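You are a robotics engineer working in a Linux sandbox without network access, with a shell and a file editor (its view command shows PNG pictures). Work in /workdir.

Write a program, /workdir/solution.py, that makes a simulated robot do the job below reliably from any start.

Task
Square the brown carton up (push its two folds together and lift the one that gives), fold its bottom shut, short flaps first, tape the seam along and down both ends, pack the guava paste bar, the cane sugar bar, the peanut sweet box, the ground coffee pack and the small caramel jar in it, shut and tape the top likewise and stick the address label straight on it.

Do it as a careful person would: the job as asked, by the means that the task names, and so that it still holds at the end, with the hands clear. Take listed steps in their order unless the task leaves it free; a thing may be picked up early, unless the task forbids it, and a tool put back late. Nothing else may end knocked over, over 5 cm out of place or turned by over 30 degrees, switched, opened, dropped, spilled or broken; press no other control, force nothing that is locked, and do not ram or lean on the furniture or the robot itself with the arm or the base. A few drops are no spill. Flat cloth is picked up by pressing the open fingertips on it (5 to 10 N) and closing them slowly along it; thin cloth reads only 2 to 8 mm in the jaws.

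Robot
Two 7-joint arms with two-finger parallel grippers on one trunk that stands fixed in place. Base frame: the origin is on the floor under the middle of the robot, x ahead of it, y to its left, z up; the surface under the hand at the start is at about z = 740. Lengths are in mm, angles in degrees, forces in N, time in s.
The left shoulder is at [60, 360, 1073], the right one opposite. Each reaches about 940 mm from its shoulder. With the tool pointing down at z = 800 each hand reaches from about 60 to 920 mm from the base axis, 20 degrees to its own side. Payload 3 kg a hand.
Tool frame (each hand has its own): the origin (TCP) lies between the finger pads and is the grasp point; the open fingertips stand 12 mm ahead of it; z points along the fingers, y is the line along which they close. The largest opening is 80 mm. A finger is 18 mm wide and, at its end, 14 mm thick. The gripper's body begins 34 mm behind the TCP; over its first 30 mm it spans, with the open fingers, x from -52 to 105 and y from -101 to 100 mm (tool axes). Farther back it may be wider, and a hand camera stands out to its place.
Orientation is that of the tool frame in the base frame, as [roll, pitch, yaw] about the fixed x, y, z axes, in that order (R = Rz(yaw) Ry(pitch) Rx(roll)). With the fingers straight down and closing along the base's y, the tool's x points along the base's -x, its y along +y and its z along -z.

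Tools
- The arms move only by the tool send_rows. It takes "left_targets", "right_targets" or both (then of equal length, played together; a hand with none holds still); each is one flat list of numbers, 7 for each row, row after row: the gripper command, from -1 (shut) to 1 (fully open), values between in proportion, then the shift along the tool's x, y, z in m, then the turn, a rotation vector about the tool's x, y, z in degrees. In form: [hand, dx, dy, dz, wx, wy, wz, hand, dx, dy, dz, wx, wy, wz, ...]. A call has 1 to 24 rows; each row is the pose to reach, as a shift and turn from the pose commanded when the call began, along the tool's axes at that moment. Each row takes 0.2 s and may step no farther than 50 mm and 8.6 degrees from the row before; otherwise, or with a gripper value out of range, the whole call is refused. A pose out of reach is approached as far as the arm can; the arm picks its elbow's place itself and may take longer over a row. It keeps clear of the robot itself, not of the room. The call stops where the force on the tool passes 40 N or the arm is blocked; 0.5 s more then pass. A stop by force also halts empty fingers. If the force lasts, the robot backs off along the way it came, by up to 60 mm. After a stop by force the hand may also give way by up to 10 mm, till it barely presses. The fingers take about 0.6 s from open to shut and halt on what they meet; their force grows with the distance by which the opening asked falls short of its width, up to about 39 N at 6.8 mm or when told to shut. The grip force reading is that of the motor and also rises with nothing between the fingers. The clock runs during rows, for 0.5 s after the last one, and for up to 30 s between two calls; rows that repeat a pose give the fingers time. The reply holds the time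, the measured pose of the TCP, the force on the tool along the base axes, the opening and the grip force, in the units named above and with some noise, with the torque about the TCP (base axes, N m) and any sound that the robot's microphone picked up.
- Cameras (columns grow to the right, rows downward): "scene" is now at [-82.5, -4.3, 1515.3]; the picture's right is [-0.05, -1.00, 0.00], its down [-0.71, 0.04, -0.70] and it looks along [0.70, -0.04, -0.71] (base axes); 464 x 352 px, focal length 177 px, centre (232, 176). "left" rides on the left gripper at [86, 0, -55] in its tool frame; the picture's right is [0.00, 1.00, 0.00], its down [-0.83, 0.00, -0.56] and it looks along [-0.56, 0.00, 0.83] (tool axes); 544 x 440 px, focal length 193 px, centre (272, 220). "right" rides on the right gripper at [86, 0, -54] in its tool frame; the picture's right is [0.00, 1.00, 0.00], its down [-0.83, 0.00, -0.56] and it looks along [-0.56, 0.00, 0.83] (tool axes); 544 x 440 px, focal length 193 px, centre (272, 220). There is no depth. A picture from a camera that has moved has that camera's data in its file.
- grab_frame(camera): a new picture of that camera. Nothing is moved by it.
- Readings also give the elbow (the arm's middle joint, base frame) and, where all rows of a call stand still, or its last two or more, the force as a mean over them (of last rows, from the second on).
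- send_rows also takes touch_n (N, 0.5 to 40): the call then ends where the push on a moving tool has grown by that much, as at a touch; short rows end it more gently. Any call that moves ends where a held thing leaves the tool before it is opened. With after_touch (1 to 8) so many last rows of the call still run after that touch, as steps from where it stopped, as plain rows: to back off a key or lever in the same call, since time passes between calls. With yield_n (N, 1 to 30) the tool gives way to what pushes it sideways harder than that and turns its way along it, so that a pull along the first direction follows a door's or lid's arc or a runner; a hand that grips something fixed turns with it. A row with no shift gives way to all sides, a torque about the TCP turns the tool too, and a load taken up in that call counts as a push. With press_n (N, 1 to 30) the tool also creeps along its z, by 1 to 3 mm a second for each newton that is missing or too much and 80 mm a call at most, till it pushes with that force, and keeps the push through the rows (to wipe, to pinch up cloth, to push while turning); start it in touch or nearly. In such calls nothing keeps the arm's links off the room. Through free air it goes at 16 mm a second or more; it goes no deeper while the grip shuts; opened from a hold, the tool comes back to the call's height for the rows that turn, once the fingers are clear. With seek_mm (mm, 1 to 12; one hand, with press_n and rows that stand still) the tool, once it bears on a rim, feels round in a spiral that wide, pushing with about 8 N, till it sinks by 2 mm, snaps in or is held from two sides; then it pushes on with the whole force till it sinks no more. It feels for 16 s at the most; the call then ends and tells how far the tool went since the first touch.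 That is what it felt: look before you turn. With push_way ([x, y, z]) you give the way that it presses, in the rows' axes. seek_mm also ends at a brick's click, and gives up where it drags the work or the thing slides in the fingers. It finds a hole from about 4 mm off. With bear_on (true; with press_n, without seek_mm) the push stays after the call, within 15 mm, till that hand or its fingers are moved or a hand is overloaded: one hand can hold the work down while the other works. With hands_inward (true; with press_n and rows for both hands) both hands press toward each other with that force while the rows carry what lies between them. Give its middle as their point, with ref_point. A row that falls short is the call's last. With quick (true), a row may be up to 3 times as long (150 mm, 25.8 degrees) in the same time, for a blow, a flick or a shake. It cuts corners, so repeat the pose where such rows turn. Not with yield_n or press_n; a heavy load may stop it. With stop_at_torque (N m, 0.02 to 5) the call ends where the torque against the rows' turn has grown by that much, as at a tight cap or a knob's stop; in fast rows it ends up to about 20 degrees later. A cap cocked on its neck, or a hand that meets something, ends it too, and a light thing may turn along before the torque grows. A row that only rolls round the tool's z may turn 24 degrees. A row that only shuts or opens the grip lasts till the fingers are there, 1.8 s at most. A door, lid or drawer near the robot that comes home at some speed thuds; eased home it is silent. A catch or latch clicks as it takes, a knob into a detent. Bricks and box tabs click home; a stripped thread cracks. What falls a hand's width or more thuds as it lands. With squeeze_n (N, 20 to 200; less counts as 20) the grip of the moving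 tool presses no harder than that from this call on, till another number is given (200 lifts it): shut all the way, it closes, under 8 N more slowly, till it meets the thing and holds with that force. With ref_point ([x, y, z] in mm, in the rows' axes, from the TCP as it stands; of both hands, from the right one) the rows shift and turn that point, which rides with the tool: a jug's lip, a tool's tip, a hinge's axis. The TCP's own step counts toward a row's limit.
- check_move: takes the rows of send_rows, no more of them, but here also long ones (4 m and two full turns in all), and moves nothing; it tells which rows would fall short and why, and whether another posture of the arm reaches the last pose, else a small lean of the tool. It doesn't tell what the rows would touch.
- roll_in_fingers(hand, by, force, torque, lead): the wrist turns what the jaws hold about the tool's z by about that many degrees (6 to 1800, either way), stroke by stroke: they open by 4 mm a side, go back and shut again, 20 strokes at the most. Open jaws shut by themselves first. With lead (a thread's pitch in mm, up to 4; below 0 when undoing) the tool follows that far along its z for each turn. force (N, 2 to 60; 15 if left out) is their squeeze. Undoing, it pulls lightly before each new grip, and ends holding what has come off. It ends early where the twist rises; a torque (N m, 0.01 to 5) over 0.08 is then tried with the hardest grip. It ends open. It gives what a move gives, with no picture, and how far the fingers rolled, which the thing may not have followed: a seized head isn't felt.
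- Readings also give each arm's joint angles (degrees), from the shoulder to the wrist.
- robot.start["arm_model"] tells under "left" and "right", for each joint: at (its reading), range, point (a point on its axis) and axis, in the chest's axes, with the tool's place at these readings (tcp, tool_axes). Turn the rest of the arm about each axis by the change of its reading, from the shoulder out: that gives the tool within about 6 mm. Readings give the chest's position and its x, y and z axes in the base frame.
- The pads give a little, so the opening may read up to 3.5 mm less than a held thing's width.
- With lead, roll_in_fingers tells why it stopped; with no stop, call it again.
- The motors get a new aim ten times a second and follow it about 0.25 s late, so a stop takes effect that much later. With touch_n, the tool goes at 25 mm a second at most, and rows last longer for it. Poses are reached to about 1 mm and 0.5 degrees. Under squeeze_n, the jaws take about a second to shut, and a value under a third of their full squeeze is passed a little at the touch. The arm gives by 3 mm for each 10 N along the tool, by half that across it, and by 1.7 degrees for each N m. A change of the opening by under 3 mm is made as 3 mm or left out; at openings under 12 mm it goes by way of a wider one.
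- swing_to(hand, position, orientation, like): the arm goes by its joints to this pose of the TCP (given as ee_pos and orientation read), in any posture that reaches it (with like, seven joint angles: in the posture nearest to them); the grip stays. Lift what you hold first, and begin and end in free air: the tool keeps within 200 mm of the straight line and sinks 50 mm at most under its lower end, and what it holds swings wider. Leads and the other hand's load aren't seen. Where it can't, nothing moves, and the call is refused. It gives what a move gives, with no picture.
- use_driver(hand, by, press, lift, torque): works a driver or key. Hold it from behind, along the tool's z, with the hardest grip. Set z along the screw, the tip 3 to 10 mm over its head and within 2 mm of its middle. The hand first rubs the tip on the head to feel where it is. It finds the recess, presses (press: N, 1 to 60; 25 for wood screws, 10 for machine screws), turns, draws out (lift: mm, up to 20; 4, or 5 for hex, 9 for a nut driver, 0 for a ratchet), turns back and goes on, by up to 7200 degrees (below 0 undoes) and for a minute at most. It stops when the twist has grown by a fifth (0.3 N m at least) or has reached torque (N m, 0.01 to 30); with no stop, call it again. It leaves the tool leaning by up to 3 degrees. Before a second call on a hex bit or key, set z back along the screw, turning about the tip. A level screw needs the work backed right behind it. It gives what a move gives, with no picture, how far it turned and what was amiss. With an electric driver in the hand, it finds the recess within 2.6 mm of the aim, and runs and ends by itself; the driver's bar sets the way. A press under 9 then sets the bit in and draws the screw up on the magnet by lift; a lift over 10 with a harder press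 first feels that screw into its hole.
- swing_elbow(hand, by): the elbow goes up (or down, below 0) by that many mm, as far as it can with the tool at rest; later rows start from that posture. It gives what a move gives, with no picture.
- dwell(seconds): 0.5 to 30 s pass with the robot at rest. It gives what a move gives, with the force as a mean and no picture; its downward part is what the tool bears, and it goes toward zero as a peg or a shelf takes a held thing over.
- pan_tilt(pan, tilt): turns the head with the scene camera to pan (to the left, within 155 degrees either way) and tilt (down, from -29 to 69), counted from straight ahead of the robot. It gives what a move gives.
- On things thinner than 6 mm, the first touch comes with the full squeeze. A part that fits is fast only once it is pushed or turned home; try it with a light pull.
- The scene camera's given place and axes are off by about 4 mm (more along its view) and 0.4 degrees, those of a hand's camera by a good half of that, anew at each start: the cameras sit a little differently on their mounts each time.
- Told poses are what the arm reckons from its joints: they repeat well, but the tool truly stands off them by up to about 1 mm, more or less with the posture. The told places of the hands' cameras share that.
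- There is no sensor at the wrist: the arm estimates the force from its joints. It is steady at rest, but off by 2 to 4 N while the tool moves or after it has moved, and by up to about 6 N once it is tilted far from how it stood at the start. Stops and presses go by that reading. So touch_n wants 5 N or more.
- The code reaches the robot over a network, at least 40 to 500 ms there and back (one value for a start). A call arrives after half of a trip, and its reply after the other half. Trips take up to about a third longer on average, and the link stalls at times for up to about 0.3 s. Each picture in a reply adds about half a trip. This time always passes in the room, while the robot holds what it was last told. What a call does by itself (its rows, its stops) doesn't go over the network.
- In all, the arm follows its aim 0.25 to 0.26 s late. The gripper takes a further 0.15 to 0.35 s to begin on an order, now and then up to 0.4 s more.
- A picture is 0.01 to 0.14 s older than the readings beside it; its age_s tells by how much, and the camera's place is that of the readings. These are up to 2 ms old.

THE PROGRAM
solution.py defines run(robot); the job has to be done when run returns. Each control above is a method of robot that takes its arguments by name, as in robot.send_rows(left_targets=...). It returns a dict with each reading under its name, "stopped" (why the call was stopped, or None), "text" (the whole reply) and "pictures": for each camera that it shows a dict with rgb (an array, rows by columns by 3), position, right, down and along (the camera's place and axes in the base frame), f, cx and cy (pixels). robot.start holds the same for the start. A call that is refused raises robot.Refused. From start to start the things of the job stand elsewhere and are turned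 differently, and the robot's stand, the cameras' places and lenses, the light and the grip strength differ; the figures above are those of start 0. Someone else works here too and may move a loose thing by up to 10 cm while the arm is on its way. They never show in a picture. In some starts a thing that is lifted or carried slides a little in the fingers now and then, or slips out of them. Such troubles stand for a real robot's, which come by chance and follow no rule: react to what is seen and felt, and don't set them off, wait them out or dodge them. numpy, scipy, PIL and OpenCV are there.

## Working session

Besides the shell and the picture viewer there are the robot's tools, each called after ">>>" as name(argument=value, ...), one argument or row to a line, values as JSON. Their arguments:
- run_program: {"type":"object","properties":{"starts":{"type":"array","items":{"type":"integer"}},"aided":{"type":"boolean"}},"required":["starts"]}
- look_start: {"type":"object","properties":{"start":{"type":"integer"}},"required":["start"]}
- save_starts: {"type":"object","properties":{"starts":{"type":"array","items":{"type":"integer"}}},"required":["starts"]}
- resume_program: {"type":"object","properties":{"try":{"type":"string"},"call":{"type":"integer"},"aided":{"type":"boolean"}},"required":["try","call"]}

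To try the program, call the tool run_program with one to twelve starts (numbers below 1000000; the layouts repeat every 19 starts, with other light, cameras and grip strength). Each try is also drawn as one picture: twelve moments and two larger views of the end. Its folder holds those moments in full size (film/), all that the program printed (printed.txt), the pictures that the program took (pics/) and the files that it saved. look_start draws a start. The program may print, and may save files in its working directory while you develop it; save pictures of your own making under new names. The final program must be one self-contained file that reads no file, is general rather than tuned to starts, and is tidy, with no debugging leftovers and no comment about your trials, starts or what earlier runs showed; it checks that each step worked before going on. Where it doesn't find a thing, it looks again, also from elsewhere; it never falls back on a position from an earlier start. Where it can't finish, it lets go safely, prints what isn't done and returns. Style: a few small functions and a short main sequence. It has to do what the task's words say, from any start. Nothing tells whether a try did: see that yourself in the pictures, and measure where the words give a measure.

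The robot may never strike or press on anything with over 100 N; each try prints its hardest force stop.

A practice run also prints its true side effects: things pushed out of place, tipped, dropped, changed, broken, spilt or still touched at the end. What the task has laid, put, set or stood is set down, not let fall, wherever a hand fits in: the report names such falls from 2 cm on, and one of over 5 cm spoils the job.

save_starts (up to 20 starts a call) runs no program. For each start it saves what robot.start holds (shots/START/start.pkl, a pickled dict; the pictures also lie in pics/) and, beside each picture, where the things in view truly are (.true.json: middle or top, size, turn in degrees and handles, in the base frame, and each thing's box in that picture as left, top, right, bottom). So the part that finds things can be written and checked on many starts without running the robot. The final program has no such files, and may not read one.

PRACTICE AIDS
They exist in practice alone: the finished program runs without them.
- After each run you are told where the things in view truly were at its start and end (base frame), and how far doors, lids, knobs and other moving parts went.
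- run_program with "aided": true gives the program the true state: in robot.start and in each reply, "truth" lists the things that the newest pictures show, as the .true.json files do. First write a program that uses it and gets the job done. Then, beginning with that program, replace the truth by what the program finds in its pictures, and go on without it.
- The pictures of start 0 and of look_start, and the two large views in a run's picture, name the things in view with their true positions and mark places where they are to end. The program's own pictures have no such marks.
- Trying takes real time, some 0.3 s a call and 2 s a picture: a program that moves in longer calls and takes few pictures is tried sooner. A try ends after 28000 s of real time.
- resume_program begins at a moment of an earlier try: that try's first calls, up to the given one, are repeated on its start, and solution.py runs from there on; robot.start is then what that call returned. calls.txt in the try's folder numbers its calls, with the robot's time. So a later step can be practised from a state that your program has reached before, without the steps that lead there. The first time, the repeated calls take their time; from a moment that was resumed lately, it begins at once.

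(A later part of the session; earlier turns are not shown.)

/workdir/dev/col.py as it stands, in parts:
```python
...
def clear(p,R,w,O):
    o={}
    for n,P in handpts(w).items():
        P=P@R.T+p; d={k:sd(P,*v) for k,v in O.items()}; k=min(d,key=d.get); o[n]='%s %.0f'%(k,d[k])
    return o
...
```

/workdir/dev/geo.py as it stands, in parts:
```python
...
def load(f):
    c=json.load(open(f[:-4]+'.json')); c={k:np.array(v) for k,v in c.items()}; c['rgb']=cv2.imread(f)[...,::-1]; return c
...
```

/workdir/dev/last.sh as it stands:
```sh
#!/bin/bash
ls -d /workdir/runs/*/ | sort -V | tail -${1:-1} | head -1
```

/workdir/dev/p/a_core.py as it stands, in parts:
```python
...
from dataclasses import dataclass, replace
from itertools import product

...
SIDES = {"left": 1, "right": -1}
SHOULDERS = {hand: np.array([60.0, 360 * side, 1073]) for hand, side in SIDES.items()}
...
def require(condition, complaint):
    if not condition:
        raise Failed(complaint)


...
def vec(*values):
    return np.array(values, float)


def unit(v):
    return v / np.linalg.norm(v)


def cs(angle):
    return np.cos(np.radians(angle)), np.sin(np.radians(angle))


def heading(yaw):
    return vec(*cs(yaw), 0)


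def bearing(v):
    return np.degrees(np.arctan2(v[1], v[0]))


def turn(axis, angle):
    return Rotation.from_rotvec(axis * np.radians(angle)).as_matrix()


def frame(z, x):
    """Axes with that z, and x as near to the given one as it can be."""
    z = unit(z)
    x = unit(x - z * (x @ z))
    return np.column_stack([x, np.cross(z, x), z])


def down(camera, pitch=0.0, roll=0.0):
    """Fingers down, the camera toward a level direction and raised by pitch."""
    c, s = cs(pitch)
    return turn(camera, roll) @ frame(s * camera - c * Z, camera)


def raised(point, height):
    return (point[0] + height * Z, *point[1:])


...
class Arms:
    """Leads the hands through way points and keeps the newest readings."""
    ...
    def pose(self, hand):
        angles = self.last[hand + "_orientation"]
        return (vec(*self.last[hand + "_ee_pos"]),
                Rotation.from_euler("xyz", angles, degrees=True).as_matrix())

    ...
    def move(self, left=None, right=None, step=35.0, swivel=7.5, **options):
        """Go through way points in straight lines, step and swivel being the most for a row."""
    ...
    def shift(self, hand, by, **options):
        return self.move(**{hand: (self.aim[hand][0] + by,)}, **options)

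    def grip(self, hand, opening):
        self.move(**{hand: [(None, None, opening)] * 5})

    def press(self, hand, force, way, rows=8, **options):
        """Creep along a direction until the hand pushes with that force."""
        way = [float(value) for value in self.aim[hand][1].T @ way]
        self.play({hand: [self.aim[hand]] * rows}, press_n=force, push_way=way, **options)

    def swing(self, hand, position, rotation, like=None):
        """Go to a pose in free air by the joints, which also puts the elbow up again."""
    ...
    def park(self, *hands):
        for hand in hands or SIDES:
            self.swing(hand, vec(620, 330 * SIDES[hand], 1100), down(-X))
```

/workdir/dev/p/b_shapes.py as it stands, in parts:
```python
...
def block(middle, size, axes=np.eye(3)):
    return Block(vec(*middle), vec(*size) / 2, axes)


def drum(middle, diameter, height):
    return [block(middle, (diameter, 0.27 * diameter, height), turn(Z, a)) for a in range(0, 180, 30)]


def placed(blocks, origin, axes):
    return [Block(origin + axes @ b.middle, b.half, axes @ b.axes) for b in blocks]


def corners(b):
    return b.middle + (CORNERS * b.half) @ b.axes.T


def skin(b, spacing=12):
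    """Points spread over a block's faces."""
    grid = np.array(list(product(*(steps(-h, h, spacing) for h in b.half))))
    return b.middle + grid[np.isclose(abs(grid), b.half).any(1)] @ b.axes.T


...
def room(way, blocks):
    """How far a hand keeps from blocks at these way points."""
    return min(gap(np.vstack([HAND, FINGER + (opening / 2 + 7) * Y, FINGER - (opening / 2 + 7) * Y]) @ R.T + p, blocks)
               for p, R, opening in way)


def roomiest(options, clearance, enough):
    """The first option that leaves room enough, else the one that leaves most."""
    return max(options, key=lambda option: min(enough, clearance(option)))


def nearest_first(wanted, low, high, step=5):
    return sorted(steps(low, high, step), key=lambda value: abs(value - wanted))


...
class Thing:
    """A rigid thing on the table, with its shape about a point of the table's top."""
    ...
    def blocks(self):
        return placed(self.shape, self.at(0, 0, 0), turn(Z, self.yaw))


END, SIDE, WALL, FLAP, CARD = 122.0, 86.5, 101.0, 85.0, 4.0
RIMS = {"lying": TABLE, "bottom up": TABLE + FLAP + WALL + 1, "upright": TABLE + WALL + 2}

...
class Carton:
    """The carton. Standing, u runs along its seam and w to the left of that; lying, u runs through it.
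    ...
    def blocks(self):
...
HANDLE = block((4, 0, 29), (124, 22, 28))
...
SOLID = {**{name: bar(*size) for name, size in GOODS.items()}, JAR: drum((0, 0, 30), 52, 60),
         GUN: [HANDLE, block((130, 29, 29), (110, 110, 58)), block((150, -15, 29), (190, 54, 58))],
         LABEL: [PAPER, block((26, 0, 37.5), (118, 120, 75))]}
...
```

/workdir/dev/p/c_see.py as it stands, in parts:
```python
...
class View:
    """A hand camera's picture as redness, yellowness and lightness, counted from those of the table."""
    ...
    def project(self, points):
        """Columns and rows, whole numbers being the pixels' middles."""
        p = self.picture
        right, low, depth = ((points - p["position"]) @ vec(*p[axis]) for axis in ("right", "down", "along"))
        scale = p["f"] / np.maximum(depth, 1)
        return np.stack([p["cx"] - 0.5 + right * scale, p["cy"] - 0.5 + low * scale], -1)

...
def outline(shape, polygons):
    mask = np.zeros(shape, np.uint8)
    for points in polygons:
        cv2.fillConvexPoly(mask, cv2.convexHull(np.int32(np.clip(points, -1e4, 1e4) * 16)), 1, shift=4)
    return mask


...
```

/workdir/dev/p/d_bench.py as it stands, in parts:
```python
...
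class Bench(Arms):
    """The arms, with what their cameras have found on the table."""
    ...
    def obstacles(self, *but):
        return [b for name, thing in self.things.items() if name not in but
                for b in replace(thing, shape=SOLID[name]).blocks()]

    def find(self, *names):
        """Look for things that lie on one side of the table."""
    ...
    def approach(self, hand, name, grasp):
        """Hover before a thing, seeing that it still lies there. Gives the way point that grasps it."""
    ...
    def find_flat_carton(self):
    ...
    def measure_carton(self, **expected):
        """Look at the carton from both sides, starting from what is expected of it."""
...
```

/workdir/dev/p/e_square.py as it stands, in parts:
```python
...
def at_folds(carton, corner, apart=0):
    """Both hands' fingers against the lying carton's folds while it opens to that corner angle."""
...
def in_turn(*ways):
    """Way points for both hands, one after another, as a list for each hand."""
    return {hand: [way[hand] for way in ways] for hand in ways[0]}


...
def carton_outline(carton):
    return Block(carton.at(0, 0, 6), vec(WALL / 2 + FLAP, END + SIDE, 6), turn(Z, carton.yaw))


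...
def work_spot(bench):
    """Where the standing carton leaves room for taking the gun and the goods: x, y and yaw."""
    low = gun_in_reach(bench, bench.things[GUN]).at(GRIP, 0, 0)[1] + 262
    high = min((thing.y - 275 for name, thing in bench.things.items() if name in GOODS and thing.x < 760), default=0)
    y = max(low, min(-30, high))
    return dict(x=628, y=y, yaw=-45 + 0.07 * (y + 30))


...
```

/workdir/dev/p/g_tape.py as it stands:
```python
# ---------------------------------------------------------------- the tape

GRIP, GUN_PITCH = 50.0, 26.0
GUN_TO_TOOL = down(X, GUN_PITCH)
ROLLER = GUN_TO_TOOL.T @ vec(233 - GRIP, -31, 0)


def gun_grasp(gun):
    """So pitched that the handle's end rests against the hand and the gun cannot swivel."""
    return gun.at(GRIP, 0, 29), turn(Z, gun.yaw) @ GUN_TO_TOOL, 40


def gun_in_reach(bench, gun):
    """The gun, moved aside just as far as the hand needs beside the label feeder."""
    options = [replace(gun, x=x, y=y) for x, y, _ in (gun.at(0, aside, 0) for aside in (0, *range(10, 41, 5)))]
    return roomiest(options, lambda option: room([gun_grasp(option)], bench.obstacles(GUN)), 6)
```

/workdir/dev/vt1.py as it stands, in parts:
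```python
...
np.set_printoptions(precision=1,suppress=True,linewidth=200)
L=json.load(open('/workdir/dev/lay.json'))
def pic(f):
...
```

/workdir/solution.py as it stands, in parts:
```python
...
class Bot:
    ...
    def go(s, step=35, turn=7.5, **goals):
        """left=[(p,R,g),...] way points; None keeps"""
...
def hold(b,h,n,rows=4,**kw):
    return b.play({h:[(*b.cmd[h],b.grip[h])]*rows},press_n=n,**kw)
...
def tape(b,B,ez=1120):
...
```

```bash
cd /workdir/dev/p && cat >> g_tape.py <<'E'
def take(bench, hand, way, width):
    """Move in, shut the fingers and see that something of that width is between them."""
    p, R, opening = way
    bench.move(**{hand: (p - 40 * R[:, 2], R, opening)})
    require(not bench.move(**{hand: way}, step=5, touch_n=14), "something is in the way of the fingers")
    bench.grip(hand, 0)
    require(abs(bench.width(hand) + 1 - width) < 4, "the fingers have missed")


def slide_gun(bench, goal):
    def upright(gun):
        return gun.at(GRIP, 0, 45), down(heading(gun.yaw)), 40

    if np.hypot(goal.x - bench.things[GUN].x, goal.y - bench.things[GUN].y) > 7:
        take(bench, "right", bench.approach("right", GUN, upright), 22)
        bench.move(right=raised(upright(goal)[:2], 1), step=8, swivel=2)
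        bench.grip("right", 40)
        bench.shift("right", 150 * Z)
        bench.things[GUN] = goal


def take_gun(bench):
    bench.find(GUN)
    bench.gun_place = bench.gun_place or bench.things[GUN]
    slide_gun(bench, gun_in_reach(bench, bench.things[GUN]))
    take(bench, "right", bench.approach("right", GUN, gun_grasp), 22)
    bench.shift("right", 30 * Z, step=8)
    bench.shift("right", 270 * Z)


def put_gun_down(bench):
    gun = gun_in_reach(bench, bench.gun_place)
    p, R, _ = gun_grasp(gun)
    bench.move(right=[(vec(*p[:2], bench.carton.at(0, 0, 70)[2]), R), (p + 30 * Z,)])
    bench.move(right=(p - Z,), step=6)
    bench.grip("right", 40)
    bench.shift("right", 230 * Z)
    bench.things[GUN] = gun


def rolling(carton, u, z, slant):
    """Puts the gun's roller there. At slant 0 the gun points down, at 90 back along the seam."""
    c, s = cs(slant)
    R = frame(-carton.w, -s * carton.u - c * Z) @ GUN_TO_TOOL
    return carton.at(u, 0, z) - R @ ROLLER, R, 0


def roll(bench, *places, step=6, **options):
    return bench.move(right=[rolling(bench.carton, *place) for place in places], step=step, **options)


def feel_wall(bench, u, z, slant):
    require(roll(bench, (u, z, slant), step=3, touch_n=5), "the roller finds no wall")
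    p, R = bench.pose("right")
    return (p + R @ ROLLER - bench.carton.at(0, 0, 0)) @ bench.carton.u


def roll_on_top(bench, u):
    p, R, _ = rolling(bench.carton, u, 0, -4)
    bench.move(right=(vec(*p[:2], bench.aim["right"][0][2]), R), step=10, press_n=10, push_way=(R.T @ -Z).tolist())


def tape_far_end(bench):
    """Hold the flaps shut with the left hand, and roll up the far wall and onto the top."""
    carton = bench.carton
    slant, elbow = (62, 1120) if carton.stance == "bottom up" else (57, 1100)
    p, R, _ = rolling(carton, 175, -50, slant)
    bench.move(right=(vec(780, carton.y - 260, 1130), rolling(carton, 0, 0, 0)[1]))
    bench.swing("right", vec(*p[:2], 1050), R, [5 + carton.yaw, 62, 55, 70, 35, 45, -35])
    bench.swing("left", carton.at(-70, 120, 170), down(-carton.u, -10))
    bench.move(left=[(carton.at(-70, 0, 120), None, 80), (carton.at(-70, 0, 75),)])
    bench.move(left=(carton.at(-70, 0, 19),), step=8)
    bench.press("left", 24, -Z, rows=10, bear_on=True)
    roll(bench, (175, -50, slant), (152, -50, slant), step=20)
    wall = feel_wall(bench, 120, -50, slant)
    roll(bench, *[(wall - 5.5, -50, slant)] * 2, (wall - 5.5, -25, slant + 5), (wall - 5.5, 1, slant + 8))
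    roll(bench, (wall + 2, 2, slant + 8), (wall, 11, 50), (wall - 8, 18, 25), step=12)
    bench.elbow("right", elbow)
    roll(bench, (wall - 15, 18, 10), step=12)
    bench.elbow("right", elbow)
    roll(bench, (wall - 19, 18, -4), (wall - 19, 15, -4), step=12)
    bench.press("right", 10, -Z, rows=5)
    return wall


def tape_seam_and_near_end(bench, wall):
    """Roll along the seam, the left hand giving way, then down the near wall, and cut the tape."""
    carton = bench.carton
    roll_on_top(bench, 25)
    bench.move(left=(carton.at(-70, 0, 40),), step=6)
    bench.move(left=[(carton.at(-70, 20, 80),), (carton.at(-50, 90, 80), down(carton.w, -30), 20), (carton.at(20, 75, 50),)])
    bench.move(left=(carton.at(20, 66, 15),), step=6)
    bench.press("left", 20, -Z, bear_on=True)
    roll_on_top(bench, wall + 17)
    roll(bench, (wall + 15, 18, -4), (wall + 2, 14, -35), (wall - 5, -3, -68), step=12)
    wall = feel_wall(bench, wall + 15, -3, -68)
    roll(bench, *[(wall + 7, -3, -68)] * 2, (wall + 7, -52, -70))
    bench.sounds.clear()
    for slant in (-60, -52, -46, -40):
        roll(bench, (wall + 5, -52, slant))
    require("snap" in bench.sounds, "the tape is not cut")
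    roll(bench, (wall - 15, -52, -55))
    bench.move(left=[(carton.at(20, 90, 100),), (vec(560, carton.y + 380, 1150), down(-X))])
    bench.move(right=[rolling(carton, wall - 20, 50, -70), (carton.at(-120, 0, 100), turn(Z, carton.yaw) @ GUN_TO_TOOL)])


def tape_shut(bench):
    take_gun(bench)
    tape_seam_and_near_end(bench, tape_far_end(bench) - 271)
    put_gun_down(bench)
    carton = bench.measure_carton(near=90, far=90, left=90, right=90)
    require(min(carton.left, carton.right) > 70, "the tape does not hold the flaps")


def return_gun(bench):
    bench.find(GUN)
    slide_gun(bench, bench.gun_place)


E
cat > h_flip.py <<'E'
# ---------------------------------------------------------------- turning the carton over

def round_corners(x, y, z, yaw, apart):
    """Both hands' open fingers round two opposite upright edges of the carton."""
    def way(side):
        out = -side * heading(yaw - 45)
        return vec(x, y, z) + side * turn(Z, yaw) @ vec(-120, 88.5, 0) + (apart - 16) * out, down(out), 50
    return {hand: way(side) for hand, side in SIDES.items()}


def on_end_walls(x, y, z, roll_, apart):
    """Both hands' fingertips on the end walls of the carton, which lies along y and is rolled about it."""
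    c, s = cs(np.interp(roll_, (0, 180), (8, -8)))

    def way(out):
        R = turn(Y, roll_) @ frame(-c * out - s * Z, s * out - c * Z)
        return vec(x, y, z) + (123.6 + 9 * abs(s) + apart) * out - 12 * R[:, 2], R, 80
    return {hand: way(side * Y) for hand, side in SIDES.items()}


def carry_between(bench, hold, places, squeeze):
    """Close in on the carton with both hands, take it through the places and let go."""
    bench.move(**hold(*places[0], 18))
    bench.move(**hold(*places[0], 5), step=8)
    bench.move(**hold(*places[0], -squeeze), step=2.5)
    for start, end in zip(places, places[1:]):
        bench.move(**in_turn(*(hold(*place, -squeeze) for place in np.linspace(start, end, 7)[1:])), step=20, swivel=6)
    bench.move(**hold(*places[-1], 18), step=6)
    bench.move(**hold(*places[-1][:2], 1030, places[-1][3], 18))


def turn_over(bench):
    carton = bench.carton
    y = roomiest(nearest_first(-20, -130, 130),
                 lambda y: room(on_end_walls(630, y, 848, 0, 25).values(), bench.obstacles()), 15)
    for hand, (p, R, _) in round_corners(carton.x, carton.y, 1030, carton.yaw, 18).items():
        bench.swing(hand, p, R)
    bench.move(**round_corners(carton.x, carton.y, 990, carton.yaw, 18))
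    carry_between(bench, round_corners, [(carton.x, carton.y, 917, carton.yaw), (630, y, 917, -90)], 1)
    bench.move(**on_end_walls(630, y, 1020, 0, 25))
    carry_between(bench, on_end_walls, [(630, y, z, roll_) for z, roll_ in (
        (848, 0), (950, 0), (950, 90), (950, 180), (840, 180), (821, 180))], 6)
    bench.carton = Carton(630, y, -90, "upright")
    bench.measure_carton()


def move_to_work_spot(bench):
    """Lead the open carton by its right long flap."""
    carton, goal = bench.carton, replace(bench.carton, **work_spot(bench))

    def pinch(share, height):
        there = replace(carton, **{name: np.interp(share, (0, 1), (getattr(carton, name), getattr(goal, name)))
                                   for name in ("x", "y", "yaw")})
        return there.at(0, -SIDE, height), down(there.u)

    bench.park("left")
    bench.swing("right", *pinch(0, 190))
    bench.move(right=[(*pinch(0, 135), 40), pinch(0, 65)])
    bench.grip("right", 0)
    bench.move(right=[pinch(share, 67) for share in np.linspace(0, 1, 9)], step=12)
    bench.grip("right", 40)
    bench.move(right=pinch(1, 190))
    bench.carton = goal
    carton = bench.measure_carton()
    require(np.hypot(carton.x - goal.x, carton.y - goal.y) < 15, "the carton has not come along")


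E
cat > i_pack.py <<'E'
# ---------------------------------------------------------------- packing

Slot = namedtuple("Slot", "u w z pitch roll facing")
SLOTS = {COFFEE: Slot(64, -12, -47, 10, -24, 1), PEANUT: Slot(-64, -12, -49, 10, 24, 1),
         GUAVA: Slot(0, 27, -69, 26, 0, 1), CANE: Slot(0, 27, -42, 26, 0, 1), JAR: Slot(0, -51, -42, 26, 0, -1)}


def in_reach(way):
    p, R, _ = way
    out = (p - SHOULDERS["left"]) * (1, 1, 0)
    return np.linalg.norm(out) < 792 + 3 * np.degrees(np.arcsin(R[:, 2] @ unit(out)))


def goods_grasp(name, thing, twist, pitch, roll_=0):
    _, width, height = GOODS[name]
    opening = min(80, width + (28 if twist % 180 and name != JAR else 20))
    return thing.at(0, 0, height - (pitch > 20) * 4), down(heading(thing.yaw + twist), pitch, roll_), opening


def grasp_room(bench, name, way):
    """The room that the hand has at a grasp; less than none where the arm does not get there."""
    p, R, opening = way
    if not in_reach(way) or abs((bearing(R[:, 0]) + 180) % 360 - 180 - bearing(p - SHOULDERS["left"])) > 125:
        return -100
    return room([way, (p - 60 * R[:, 2], R, opening)], bench.obstacles(name) + bench.carton.blocks())


def best_grasp(bench, name, thing, styles):
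    """The twist, pitch and roll with which to take a thing, and the room that this leaves."""
    def clearance(style):
        return grasp_room(bench, name, goods_grasp(name, thing, *style))

    style = roomiest(styles, clearance, 4)
    return style, clearance(style)


def packing_styles(name):
    return [(twist, SLOTS[name].pitch) for twist in (range(0, 360, 20) if name == JAR else (0, 180))]


def lift_goods(bench, name, style):
    take(bench, "left", bench.approach("left", name, lambda thing: goods_grasp(name, thing, *style)), GOODS[name][1])
    bench.shift("left", 40 * Z, step=12)


def set_down(bench, name, p):
    bench.move(left=(p + 60 * Z,))
    bench.move(left=(p,), step=5, touch_n=5)
    bench.grip("left", GOODS[name][1] + 10)
    bench.shift("left", 200 * Z)


def bring_into_the_open(bench, name):
    """Take a thing in whatever way it can be taken, and put it where the hand has room."""
    thing = bench.things[name]
    styles = [(twist + half, pitch, roll_) for roll_ in (0, 10, -10) for twist in (0, 15, -15, 30, -30)
              for pitch in (26, 10, 38) for half in (0, 180)]
    style, _ = best_grasp(bench, name, thing, styles)
    spots = [replace(thing, x=x, y=y, yaw=0) for x, y in product(range(760, 580, -40), range(200, 601, 40))]
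    spots.sort(key=lambda spot: np.hypot(spot.x - thing.x, spot.y - thing.y))
    spot = roomiest(spots, lambda spot: min(grasp_room(bench, name, goods_grasp(name, spot, 0, 10)),
                                            gap(skin(*placed(bar(*GOODS[name]), spot.at(0, 0, 0), np.eye(3))),
                                                bench.obstacles(name)) - 10), 15)
    lift_goods(bench, name, style)
    p, R, _ = goods_grasp(name, spot, 0, style[1])
    bench.move(left=[raised(bench.aim["left"], 50), (p + 90 * Z, R)])
    set_down(bench, name, p)
    bench.find(name)


def pack(bench, name):
    carton, slot = bench.carton, SLOTS[name]
    bench.find(name)
    if best_grasp(bench, name, bench.things[name], packing_styles(name))[1] < 1:
        bring_into_the_open(bench, name)
    lift_goods(bench, name, best_grasp(bench, name, bench.things[name], packing_styles(name))[0])
    p, R = carton.at(slot.u, slot.w, slot.z), down(slot.facing * carton.w, slot.pitch, slot.facing * slot.roll)
    bench.move(left=(vec(*bench.aim["left"][0][:2], 970) - 50 * X,))
    bench.swing("left", vec(640, carton.y + 280, 1000), down(Y))
    bench.move(left=(vec(*p[:2], 990), R))
    set_down(bench, name, p)
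    del bench.things[name]


E
cat > j_label.py <<'E'
# ---------------------------------------------------------------- the label

def along_label(way, slope):
    """Pointing along a level direction and down by slope, one finger above the other."""
    c, s = cs(slope)
    return frame(c * way - s * Z, np.cross(way, Z))


def take_label(bench):
    """Pinch the end that overhangs the feeder and peel the label off."""
    bench.find(LABEL)
    p, R, opening = bench.approach("right", LABEL, lambda label: (
        label.at(-48, 0, 86), along_label(heading(label.yaw), 40), 30))
    back = -37 * heading(bench.things[LABEL].yaw)
    bench.move(right=[(p + back + 60 * Z, R), (p + back,)])
    bench.move(right=(p,), step=8)
    bench.grip("right", 0)
    bench.shift("right", 27 * Z, step=6)
    bench.move(right=[(p + 0.2 * back + 77 * Z,), (p + back + 140 * Z,)], step=9)


def lay_label(bench):
    """Touch down the label's free end, lay it about that end and draw the fingers out."""
    carton = bench.carton
    R, end = along_label(carton.u, 55), carton.at(57, -42, 1)

    def held(slope, length):
        c, s = cs(slope)
        return end + length * (s * Z - c * carton.u), R

    bench.move(right=[raised(bench.aim["right"], 50), raised(held(64, 120), 50)])
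    bench.move(right=held(64, 120), step=10)
    bench.move(right=[held(63, 110), held(45, 110), held(30, 108), held(19, 106)], step=6)
    bench.grip("right", 16)
    p = bench.aim["right"][0]
    bench.move(right=[(p - 20 * carton.u + 3 * Z,), (p - 50 * carton.u + 13 * Z,)], step=4)
    bench.shift("right", 100 * Z - 30 * carton.u, step=10)


def rub_label(bench):
    carton = bench.carton
    R = down(-carton.w)
    bench.swing("right", carton.at(40, -42, 140), R)
    for w in (-42, -20, -64):
        bench.move(right=(carton.at(45, w, 24), R, 20))
        bench.press("right", 6, -Z)
        bench.shift("right", -90 * carton.u, step=10, press_n=6)
        bench.shift("right", 20 * Z)
    bench.shift("right", 120 * Z)


def stick_label(bench):
    take_label(bench)
    lay_label(bench)
    rub_label(bench)


E
cat > k_main.py <<'E'
# ---------------------------------------------------------------- the job

def survey(bench):
    bench.park()
    bench.find(*GOODS)
    bench.find(GUN, LABEL)
    bench.find_flat_carton()


def let_go(bench):
    """Set down what a hand holds, and take both hands up and away."""
    for hand in SIDES:
        bench.aim[hand] = (*bench.pose(hand), bench.aim[hand][2])
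        bench.grip(hand, min(80, bench.width(hand) + 15))
    bench.move(**{hand: (vec(*bench.aim[hand][0][:2], max(1080, bench.aim[hand][0][2])),) for hand in SIDES})
    bench.park()


STEPS = [("find the things", survey), ("square the carton up", square_up), ("stand it bottom up", stand_up),
         ("spread the long bottom flaps", spread_long_flaps), ("fold the short bottom flaps", shut_short_flaps),
         ("fold the long bottom flaps", shut_long_flaps), ("tape the bottom", tape_shut),
         ("turn the carton over", turn_over), ("set it straight", move_to_work_spot),
         ("spread the long top flaps", spread_long_flaps), ("spread the short top flaps", spread_short_flaps),
         *((f"pack the {name}", partial(pack, name=name)) for name in SLOTS),
         ("fold the short top flaps", shut_short_flaps), ("fold the long top flaps", shut_long_flaps),
         ("tape the top", tape_shut), ("stick the label on", stick_label), ("put the gun back", return_gun),
         ("clear the hands", Bench.park)]


def run(robot):
    bench = Bench(robot)
    for number, (title, step) in enumerate(STEPS):
        step(bench)
E
sed -i 's/^from itertools import product/from functools import partial\nfrom itertools import product/' a_core.py
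cat > ../dbg.py <<'E'


# ================================================================ dev only
import time, traceback, pickle, json
np.set_printoptions(precision=0, suppress=True, linewidth=200)
_log = open('log.txt', 'w'); _truth = {}; _n = [0]
def log(*a): print(*a, file=_log, flush=True)
def _i(v): return '[' + ' '.join('%d' % round(x) for x in v) + ']'
def _note(r):
    for t in r.get('truth', []): _truth[t['name']] = dict(t, t=r['t'])
def _angles():
    o = []
    for n, t in sorted(_truth.items()):
        if 'now' in t and 'back wall' not in n and 'right wall' not in n and abs(t['now']) > .6: o.append(''.join(w[0] for w in n.split()[2:]) + '=%d' % round(t['now']))
    return ' '.join(o)
_call = Arms.call
def call(self, tool, hands, **a):
    _n[0] += 1; k = len(self.sounds)
    who = [f.name for f in traceback.extract_stack()[:-1] if f.name not in ('call','play','move','shift','<genexpr>','run','<module>','wrapped','attempt')][-2:]
    try: return _call(self, tool, hands, **a)
    finally:
        l = self.last; _note(l)
        extra = [x[:110] for x in l['text'].split('\n') if any(w in x for w in ('stopped in', 'out of reach', 'leant', 'heard'))]
        log(f"  {_n[0]} t{l['t']:.0f} {'>'.join(who)}", *[f"{h[0]}{_i(l[h+'_ee_pos'])} F{_i(l[h+'_force'])} w{l[h+'_width']:.1f}" + (f" q{_i(l[h+'_joint angles'])}" if tool != 'send_rows' else '') for h in hands or ['right']], *extra)
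Arms.call = call
_views = []
def view(self, hand):
    _n[0] += 1; r = self.robot.grab_frame(camera=hand); _note(r); v = View(r['pictures'][hand]); v.n = _n[0]; return v
Bench.view = view
_fit = fit
def fit(views, colour, thing, **strides):
    t0 = time.time(); out, share = _fit(views, colour, thing, **strides); ims = []
    for v in views:
        im = np.ascontiguousarray(v.picture['rgb'][..., ::-1]).copy()
        m = outline(im.shape[:2], [v.project(corners(b)) for b in out.blocks()])
        cv2.drawContours(im, cv2.findContours(m, cv2.RETR_LIST, cv2.CHAIN_APPROX_NONE)[0], -1, (0, 255, 0), 1); ims.append(im[:330])
    if colour == 'card' or share < .7: cv2.imwrite(f'fit{views[0].n:03d}_{colour[:5]}.jpg', np.hstack(ims))
    if colour == 'card':
        msg = f"{out.stance} {out.x:.0f} {out.y:.0f} {out.yaw:.1f} c{out.corner:.0f} flaps {_i((out.near, out.far, out.left, out.right))}"
        t = _truth.get('brown carton inside'); w = _truth.get('brown carton back wall')
        if t: msg += f" | true in {_i(t['top'])} yaw {t['yaw']} bw {_i(w['centre']) if w else ''} {_angles()}"
    else:
        msg = f"{out.x:.0f} {out.y:.0f} {out.yaw:.0f}"
        t = next((t for n, t in _truth.items() if colour in n and 'goal' not in n), None)
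        if t:
            c = t['handles'][0] if colour == GUN else t['centre']; per = 360 if colour == GUN else 180
            dy = (out.yaw - t['yaw'] - 90 * (colour == LABEL) + per / 2) % per - per / 2
            msg += f" | err {out.x - c[0]:.1f} {out.y - c[1]:.1f} {dy * (colour != JAR):.1f} tilt {t['tilt']}"
    log(f"FIT {views[0].n} {colour[:8]} {share:.2f} {msg} ({time.time() - t0:.1f}s)")
    return out, share
Bench.fit = None
_plain = [(t, s) for t, s in STEPS]
def _wrap(i, title, step):
    def wrapped(bench):
        log(f"STEP {i} {title} n={_n[0]} t={bench.last['t']:.0f}")
        pickle.dump((_n[0], {k: (t.x, t.y, t.yaw) for k, t in bench.things.items()}, bench.carton and bench.carton.__dict__, bench.gun_place and (bench.gun_place.x, bench.gun_place.y, bench.gun_place.yaw)), open(f'state{i}.pkl', 'wb'))
        try: return step(bench)
        except Exception as e:
            log('FAIL', i, title, type(e).__name__, str(e)[:200], '@', '>'.join(f.name for f in traceback.extract_tb(e.__traceback__)[1:]))
            for c in ('scene', 'left', 'right'): _n[0] += 1; _note(bench.robot.grab_frame(camera=c))
            log('   ', _angles()); raise
    return wrapped
STEPS = [(t, _wrap(i, t, s)) for i, (t, s) in enumerate(_plain)][FIRST:LAST]
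_init = Bench.__init__
def init(self, robot):
    _init(self, robot)
    if STATE:
        _n[0], things, carton, gun = STATE
        self.things = {k: Thing(*v, COLOURED[k]) for k, v in things.items()}
        self.carton = carton and Carton(**carton); self.gun_place = gun and Thing(*gun, COLOURED[GUN])
Bench.__init__ = init
_run = run
def run(robot):
    try: _run(robot)
    except (Failed, robot.Refused) as e: print('ended:', str(e)[:100])
E
cat > ../bld.py <<'E'
#!/usr/bin/env python3
# bld.py            -> final program;  bld.py dev [last] [run first]  -> with logging, steps first..last
import sys,glob,pickle,py_compile
src=''.join(open(f).read().rstrip('\n')+'\n\n\n' for f in sorted(glob.glob('/workdir/dev/p/*.py'))).rstrip('\n')+'\n'
a=sys.argv[1:]
if a:
    last=int(a[1]) if len(a)>1 else 99; first=0; state=None
    if len(a)>2:
        first=int(a[3]); d=glob.glob(f'/workdir/runs/{a[2]}_*')[0]; state=pickle.load(open(f'{d}/state{first}.pkl','rb')); print('resume',d.split('/')[-1],'call',state[0])
    src+=f'\nFIRST,LAST,STATE={first},{last+1},{state!r}\n'+open('/workdir/dev/dbg.py').read()
open('/workdir/solution.py','w').write(src); py_compile.compile('/workdir/solution.py',doraise=True); print('built',src.count('\n'),'lines')
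E
chmod +x ../bld.py; cd ..; cat > plan.py <<'E'
import sys,json,time,glob
for f in sorted(glob.glob('/workdir/dev/p/*.py')): exec(open(f).read())
L=json.load(open('/workdir/dev/lay.json'))
N=dict(guava=GUAVA,cane=CANE,peanut=PEANUT,coffee=COFFEE,jar=JAR,label=LABEL,gun=GUN)
class B: obstacles=Bench.obstacles
for s in range(19):
    l=L[str(s)]; b=B(); b.things={N[k]:Thing(*v,COLOURED[N[k]]) for k,v in l.items() if k in N}; t0=time.time()
    def clearance(carton): return min(room(at_folds(carton, 2, 26).values(), b.obstacles()), gap(skin(carton_outline(carton), 20), b.obstacles()))
    g=roomiest([Carton(586, y, 0, "lying", 2) for y in nearest_first(-45, -150, 100)], clearance, 10)
    o=f'{s:2d} sq {g.y:.0f}({clearance(g):.0f})'
    gr=gun_in_reach(b,b.things[GUN]); o+=f' gun+{gr.y-b.things[GUN].y:.0f}({room([gun_grasp(gr)],b.obstacles(GUN)):.0f})'
    w=work_spot(b); o+=f" work {w['y']:.0f}"; b.things[GUN]=gr
    cl=lambda y: room(on_end_walls(630, y, 848, 0, 25).values(), b.obstacles()); y=roomiest(nearest_first(-20, -130, 130),cl,15); o+=f' flip {y:.0f}({cl(y):.0f})'
    b.carton=Carton(**w,stance='upright',near=-52,far=-52,left=-52,right=-52)
    for n in SLOTS:
        st,c=best_grasp(b,n,b.things[n],packing_styles(n)); o+=f' {n.split()[1 if n in (COFFEE,JAR) else 0][:3]}{c:.0f}'
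        if c<1:
            styles = [(twist + half, pitch, roll_) for roll_ in (0, 10, -10) for twist in (0, 15, -15, 30, -30) for pitch in (26, 10, 38) for half in (0, 180)]
            st,c=best_grasp(b,n,b.things[n],styles); o+=f'->{st}{c:.0f}'.replace(' ','')
        del b.things[n]
    print(o,'%.1fs'%(time.time()-t0))
E
python3 plan.py
```

```text
 0 sq -30(11) gun+20(9) work -30 flip 50(16) cof72 pea26 gua22 can12 car147 0.7s
 1 sq -35(10) gun+0(30) work -30 flip -20(20) cof-100->(180,26,0)23 pea5 gua17 can11 car275 0.9s
 2 sq -115(12) gun+20(9) work -118 flip 30(16) cof61 pea79 gua26 can14 car90 0.5s
 3 sq -45(12) gun+20(9) work -30 flip -80(15) cof45 pea9 gua35 can-100->(195,38,0)102 car138 0.6s
 4 sq 70(11) gun+20(9) work 47 flip 70(16) cof53 pea40 gua14 can74 car171 0.5s
 5 sq -70(4) gun+0(54) work -58 flip 70(17) cof16 pea-100->(30,38,0)49 gua12 can0->(180,10,0)11 car283 0.7s
 6 sq -75(12) gun+0(11) work -59 flip 65(18) cof-100->(180,26,0)51 pea33 gua34 can107 car226 0.7s
 7 sq 80(13) gun+15(6) work 66 flip 105(18) cof-100->(15,38,0)29 pea38 gua52 can64 car194 0.7s
 8 sq -45(23) gun+0(77) work -30 flip -25(16) cof7 pea-100->(210,38,10)43 gua1 can43 car76 0.9s
 9 sq 10(1) gun+20(9) work -3 flip 15(10) cof42 pea-100->(195,38,0)73 gua5 can89 car78 1.1s
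10 sq -50(12) gun+20(9) work -42 flip -80(15) cof51 pea35 gua62 can1 car61 0.9s
11 sq -35(12) gun+10(11) work -30 flip -20(32) cof-100->(150,38,0)29 pea35 gua29 can74 car114 0.9s
12 sq 5(13) gun+0(35) work -30 flip -20(21) cof-100->(180,26,0)25 pea-100->(30,38,0)57 gua46 can84 car224 1.2s
13 sq 20(11) gun+20(9) work -3 flip 20(16) cof41 pea-100->(0,26,0)105 gua8 can73 car218 1.1s
14 sq -115(12) gun+0(9) work -97 flip 50(17) cof77 pea51 gua17 can26 car131 0.9s
15 sq 75(-1) gun+0(61) work 30 flip -60(18) cof64 pea36 gua27 can173 car206 0.9s
16 sq -40(12) gun+0(18) work -30 flip -35(18) cof37 pea-100->(180,26,0)9 gua18 can37 car191 1.0s
17 sq -30(11) gun+20(9) work -30 flip -30(16) cof14 pea45 gua106 can25 car252 0.9s
18 sq -30(11) gun+20(9) work -30 flip 130(16) cof19 pea49 gua18 can52 car166 0.9s
```

```bash
cd /workdir/dev && python3 - <<'E'
s=open('p/b_shapes.py').read()
s=s.replace("GUN: [HANDLE, block((130, 29, 29), (110, 110, 58)), block((150, -15, 29), (190, 54, 58))],","GUN: [HANDLE, *drum((129.5, 29.5, 29), 108, 58), block((155, -15, 29), (180, 54, 58))],")
open('p/b_shapes.py','w').write(s)
s=open('p/h_flip.py').read()
s=s.replace("bench.obstacles()), 15)","bench.obstacles()), 9)")
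open('p/h_flip.py','w').write(s)
E
sed -i 's/cl,15)/cl,9)/' plan.py; python3 plan.py | cut -c1-48 | paste - - ; ./bld.py dev
cat > lg.sh <<'E'
#!/bin/bash
# lg.sh [run-index-from-end|run number] : steps, fits, failures, plus the calls before a failure
if [ ${#1} -ge 3 ]; then D=$(ls -d /workdir/runs/$1_*); else D=$(/workdir/dev/last.sh $1); fi; echo $D
grep -E -B${2:-3} "^FAIL" $D/log.txt | grep -E "^  [0-9]" > /tmp/pre.txt
awk 'NR==FNR{p[$0]=1;next} /^(STEP|FIT|FAIL|    )/||($0 in p)||/out of reach|leant|heard|force on the tool passed|blocked/' /tmp/pre.txt <(echo; cat $D/log.txt) | cut -c1-${3:-200}
E
chmod +x lg.sh
```

```text
 0 sq -40(12) gun+20(9) work -30 flip 40(10) cof	 1 sq -35(10) gun+0(30) work -30 flip -20(20) co
 2 sq -115(12) gun+20(9) work -118 flip 25(11) c	 3 sq -45(12) gun+20(9) work -30 flip -75(11) co
 4 sq 60(12) gun+20(9) work 47 flip 65(11) cof53	 5 sq -70(4) gun+0(54) work -58 flip 65(12) cof1
 6 sq -75(12) gun+0(11) work -59 flip 55(11) cof	 7 sq 80(13) gun+15(6) work 66 flip -10(9) cof-1
 8 sq -45(23) gun+0(77) work -30 flip -20(11) co	 9 sq 5(6) gun+20(9) work -3 flip 15(10) cof42 p
10 sq -50(12) gun+20(9) work -42 flip -75(10) co	11 sq -45(12) gun+10(11) work -30 flip -20(32) c
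12 sq -30(14) gun+0(35) work -30 flip -20(21) co	13 sq 10(12) gun+20(9) work -3 flip 15(11) cof41
14 sq -115(12) gun+0(9) work -97 flip 40(9) cof7	15 sq 85(10) gun+0(61) work 30 flip -55(13) cof6
16 sq -45(12) gun+0(18) work -30 flip -25(10) co	17 sq -40(12) gun+20(9) work -30 flip -25(12) co
18 sq -40(12) gun+20(9) work -30 flip 125(11) co	
built 1201 lines
```

>>> run_program(
  starts=[0],
  aided=true,
)

```text
start 0: the program crashed; ended at 5 s after 4 calls; force stops 0; side effects: none; picture: runs/089_start0/film.png
truly, at the start (base frame, mm): guava paste bar middle [575.0, 258.0, 756.0], turned -54.0 degrees; brown carton inside top [665.0, 75.0, 828.0], turned -90.0 degrees; cane sugar bar middle [755.0, 309.0, 754.0], turned -83.0 degrees; peanut sweet box middle [847.0, 295.0, 757.0], turned 52.0 degrees; ground coffee pack middle [794.0, 488.0, 759.0], turned 75.0 degrees; small caramel jar middle [665.0, 386.0, 770.0], turned -84.0 degrees; address label middle [695.0, -485.0, 815.0], turned -90.0 degrees; brown carton back bottom flap middle [616.0, -95.0, 752.0], turned to 0.0 degrees (shut 90.0, open 0.0); brown carton right bottom flap middle [620.0, -130.0, 745.0], turned to -0.0 degrees (shut 90.0, open 0.0); brown carton back wall middle [710.0, -95.0, 752.0], turned to 178.0 degrees (shut 90.0, open 0.0); brown carton front bottom flap middle [616.0, 75.0, 742.0], turned to 0.0 degrees (shut 90.0, open 0.0); brown carton left bottom flap middle [620.0, 110.0, 749.0], turned to 0.0 degrees (shut 90.0, open 0.0); brown carton left wall middle [710.0, 110.0, 749.0], turned to 2.0 degrees (shut 90.0, open 0.0); brown carton back top flap middle [804.0, -95.0, 752.0], turned to 0.0 degrees (shut 90.0, open 0.0); red tape gun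 middle [724.0, -316.0, 769.0], turned 2.0 degrees; brown carton front top flap middle [804.0, 75.0, 742.0], turned to 0.0 degrees (shut 90.0, open 0.0)
truly, at the end (base frame, mm): brown carton middle [710.0, 75.0, 742.0], turned -90.0 degrees; guava paste bar middle [575.0, 258.0, 756.0], turned -54.0 degrees; brown carton inside top [665.0, 75.0, 828.0], turned -90.0 degrees; cane sugar bar middle [755.0, 309.0, 754.0], turned -83.0 degrees; peanut sweet box middle [847.0, 295.0, 757.0], turned 52.0 degrees; ground coffee pack middle [794.0, 488.0, 759.0], turned 75.0 degrees; small caramel jar middle [665.0, 386.0, 770.0], turned -84.0 degrees; address label middle [695.0, -485.0, 815.0], turned -90.0 degrees; red tape gun middle [724.0, -316.0, 769.0], turned 2.0 degrees; label feeder middle [721.0, -485.0, 777.0], turned -90.0 degrees; brown carton left bottom flap middle [620.0, 110.0, 749.0], turned to 0.0 degrees (shut 90.0, open 0.0); brown carton back bottom flap middle [616.0, -95.0, 752.0], turned to 0.0 degrees (shut 90.0, open 0.0); brown carton left wall middle [710.0, 110.0, 749.0], turned to 2.0 degrees (shut 90.0, open 0.0); brown carton back wall middle [710.0, -95.0, 752.0], turned to 178.0 degrees (shut 90.0, open 0.0); brown carton front bottom flap middle [616.0, 75.0, 742.0], turned to 0.0 degrees (shut 90.0, open 0.0)
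truly, parts that move: brown carton back bottom flap turns from 90 (shut) to 0 (open) degrees: 0 at the start, 0 to 0 on the way, 0 at the end; brown carton right bottom flap turns from 90 (shut) to 0 (open) degrees: -0 at the start, -0 to -0 on the way, -0 at the end; brown carton back wall turns from 90 (shut) to 0 (open) degrees: 178 at the start, 178 to 178 on the way, 178 at the end; brown carton front bottom flap turns from 90 (shut) to 0 (open) degrees: 0 at the start, 0 to 0 on the way, 0 at the end; brown carton left bottom flap turns from 90 (shut) to 0 (open) degrees: 0 at the start, 0 to 0 on the way, 0 at the end; brown carton left wall turns from 90 (shut) to 0 (open) degrees: 2 at the start, 2 to 2 on the way, 2 at the end; brown carton back top flap turns from 90 (shut) to 0 (open) degrees: 0 at the start, 0 to 0 on the way, 0 at the end; brown carton front top flap turns from 90 (shut) to 0 (open) degrees: 0 at the start, 0 to 0 on the way, 0 at the end
Traceback (most recent call last):
  File "solution.py", line 1183, in wrapped
    try: return step(bench)
                ~~~~^^^^^^^
  File "solution.py", line 1096, in survey
    bench.find(*GOODS)
    ~~~~~~~~~~^^^^^^^^
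  File "solution.py", line 471, in find
    for (view,) in self.lookouts("left" if names[0] in GOODS else "right"):
                   ~~~~~~~~~~~~~^^^^^^^^^^^^^^^^^^^^^^^^^^^^^^^^^^^^^^^^^^
  File "solution.py", line 462, in lookouts
    yield [self.view(hand) for hand in hands]
           ~~~~~~~~~^^^^^^
  File "solution.py", line 1154, in view
    _n[0] += 1; r = self.robot.grab_frame(camera=hand); _note(r); v = View(r['pictures'][hand]); v.n = _n[0]; return v
                                                        ~~~~~^^^
  File "solution.py", line 1136, in _note
    for t in r.get('truth', []): _truth[t['name']] = dict(t, t=r['t'])
                                                               ~^^^^^
KeyError: 't'

During handling of the above exception, another exception occurred:

Traceback (most recent call last):
  File "solution.py", line 1200, in run
    try: _run(robot)
         ~~~~^^^^^^^
  File "solution.py", line 1124, in run
    step(bench)
    ~~~~^^^^^^^
  File "solution.py", line 1186, in wrapped
    for c in ('scene', 'left', 'right'): _n[0] += 1; _note(bench.robot.grab_frame(camera=c))
                                                     ~~~~~^^^^^^^^^^^^^^^^^^^^^^^^^^^^^^^^^^
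  File "solution.py", line 1136, in _note
    for t in r.get('truth', []): _truth[t['name']] = dict(t, t=r['t'])
                                                               ~^^^^^
KeyError: 't'
```

```bash
cd /workdir/dev && sed -i "s/dict(t, t=r\['t'\])/t/" dbg.py && ./bld.py dev; wc -l p/*.py
```

```text
built 1201 lines
  194 p/a_core.py
  136 p/b_shapes.py
  109 p/c_see.py
   88 p/d_bench.py
  124 p/e_square.py
   95 p/f_flaps.py
  137 p/g_tape.py
   67 p/h_flip.py
   84 p/i_pack.py
   57 p/j_label.py
   33 p/k_main.py
 1124 total
```

>>> run_program(
  starts=[0],
  aided=true,
)

```text
start 0: the program ran to its end; ended at 82 s after 45 calls; force stops 0; side effects: none; picture: runs/090_start0/film.png
truly, at the start (base frame, mm): guava paste bar middle [575.0, 258.0, 756.0], turned -54.0 degrees; brown carton inside top [665.0, 75.0, 828.0], turned -90.0 degrees; cane sugar bar middle [755.0, 309.0, 754.0], turned -83.0 degrees; peanut sweet box middle [847.0, 295.0, 757.0], turned 52.0 degrees; ground coffee pack middle [794.0, 488.0, 759.0], turned 75.0 degrees; small caramel jar middle [665.0, 386.0, 770.0], turned -84.0 degrees; address label middle [695.0, -485.0, 815.0], turned -90.0 degrees; brown carton back bottom flap middle [616.0, -95.0, 752.0], turned to 0.0 degrees (shut 90.0, open 0.0); brown carton right bottom flap middle [620.0, -130.0, 745.0], turned to -0.0 degrees (shut 90.0, open 0.0); brown carton back wall middle [710.0, -95.0, 752.0], turned to 178.0 degrees (shut 90.0, open 0.0); brown carton front bottom flap middle [616.0, 75.0, 742.0], turned to 0.0 degrees (shut 90.0, open 0.0); brown carton left bottom flap middle [620.0, 110.0, 749.0], turned to 0.0 degrees (shut 90.0, open 0.0); brown carton left wall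 middle [710.0, 110.0, 749.0], turned to 2.0 degrees (shut 90.0, open 0.0); brown carton back top flap middle [804.0, -95.0, 752.0], turned to 0.0 degrees (shut 90.0, open 0.0); red tape gun middle [724.0, -316.0, 769.0], turned 2.0 degrees; brown carton front top flap middle [804.0, 75.0, 742.0], turned to 0.0 degrees (shut 90.0, open 0.0)
truly, at the end (base frame, mm): brown carton middle [594.0, -4.0, 742.0], turned -88.0 degrees; guava paste bar middle [575.0, 258.0, 756.0], turned -54.0 degrees; cane sugar bar middle [755.0, 309.0, 754.0], turned -83.0 degrees; peanut sweet box middle [847.0, 295.0, 757.0], turned 52.0 degrees; ground coffee pack middle [794.0, 488.0, 759.0], turned 75.0 degrees; small caramel jar middle [665.0, 386.0, 770.0], turned -84.0 degrees; address label middle [695.0, -485.0, 815.0], turned -90.0 degrees; brown carton back wall middle [596.0, -54.0, 908.0], turned to 107.3 degrees (shut 90.0, open 0.0); brown carton back bottom flap middle [502.0, -57.0, 908.0], turned to 0.0 degrees (shut 90.0, open 0.0); brown carton back top flap middle [689.0, -51.0, 908.0], turned to 0.0 degrees (shut 90.0, open 0.0); brown carton right wall middle [599.0, -151.0, 824.0], turned to 72.7 degrees (shut 90.0, open 0.0); brown carton left wall middle [591.0, 93.0, 825.0], turned to 72.7 degrees (shut 90.0, open 0.0); brown carton right bottom flap middle [509.0, -154.0, 824.0], turned to 0.0 degrees (shut 90.0, open 0.0); brown carton right top flap middle [689.0, -148.0, 824.0], turned to -0.0 degrees (shut 90.0, open 0.0); brown carton left top flap middle [681.0, 96.0, 825.0], turned to 0.0 degrees (shut 90.0, open 0.0); brown carton left bottom flap middle [501.0, 90.0, 825.0], turned to 0.0 degrees (shut 90.0, open 0.0)
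truly, parts that move: brown carton back bottom flap turns from 90 (shut) to 0 (open) degrees: 0 at the start, 0 to 0 on the way, 0 at the end; brown carton right bottom flap turns from 90 (shut) to 0 (open) degrees: -0 at the start, -0 to -0 on the way, 0 at the end; brown carton back wall turns from 90 (shut) to 0 (open) degrees: 178 at the start, 45 to 178 on the way, 107.3 at the end; brown carton front bottom flap turns from 90 (shut) to 0 (open) degrees: 0 at the start, 0 to 0.3 on the way, 0.3 at the end; brown carton left bottom flap turns from 90 (shut) to 0 (open) degrees: 0 at the start, 0 to 0 on the way, 0 at the end; brown carton left wall turns from 90 (shut) to 0 (open) degrees: 2 at the start, 2 to 135 on the way, 72.7 at the end; brown carton back top flap turns from 90 (shut) to 0 (open) degrees: 0 at the start, 0 to 0 on the way, 0 at the end; brown carton front top flap turns from 90 (shut) to 0 (open) degrees: 0 at the start, 0 to 0.1 on the way, 0.1 at the end
ended: the carton has sprung back
```

```bash
cd /workdir/dev && ./lg.sh
```

```text
/workdir/runs/090_start0/
STEP 0 find the things n=0 t=0
FIT 3 ground c 0.88 792 490 73 | err -1.5 1.5 -1.6 tilt 0 (0.0s)
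FIT 3 peanut s 0.98 845 296 51 | err -1.8 1.0 -0.9 tilt 0 (0.0s)
FIT 3 guava pa 0.73 572 258 -53 | err -3.0 0.0 0.6 tilt 0 (0.0s)
FIT 3 cane sug 1.00 840 706 0 | err 85.0 397.0 83.0 tilt 0 (0.0s)
FIT 3 small ca 0.83 664 388 0 | err -0.5 2.2 0.0 tilt 0 (0.0s)
FIT 4 tape gun 0.84 630 -336 2 | err -0.8 0.8 -0.1 tilt 0 (0.1s)
FIT 4 address  0.98 692 -484 0 | err -3.5 1.2 0.0 tilt 0 (0.0s)
FIT 5 card 0.98 lying 706 -11 -0.2 c2 flaps [0 0 0 0] | true in [665 75 828] yaw -90.0 bw [710 -95 752] lw=2 (0.1s)
STEP 1 square the carton up n=6 t=4
FIT 7 card 0.98 lying 706 -11 -0.2 c2 flaps [0 0 0 0] | true in [665 75 828] yaw -90.0 bw [710 -95 752] lw=2 (0.1s)
FIT 15 card 0.98 lying 590 -38 1.6 c2 flaps [0 0 0 0] | true in [548 48 828] yaw -88.0 bw [597 -121 752] lw=2 (0.1s)
  39 t78 measure_carton>swing l[600 208 1191] F[2 1 -1] w50.0 q[13 -3 -4 107 22 74 -87]
  40 t80 measure_carton>swing r[600 -231 1190] F[0 1 -2] w50.0 q[-3 -4 9 108 23 75 -90]
FIT 41 card 0.95 lying 594 -28 1.9 c71 flaps [0 0 0 0] | true in [549 -5 828] yaw -88.0 bw [596 -54 908] lw=73 (0.2s)
FAIL 1 square the carton up Failed the carton has sprung back @ square_up>require
    lw=73
```

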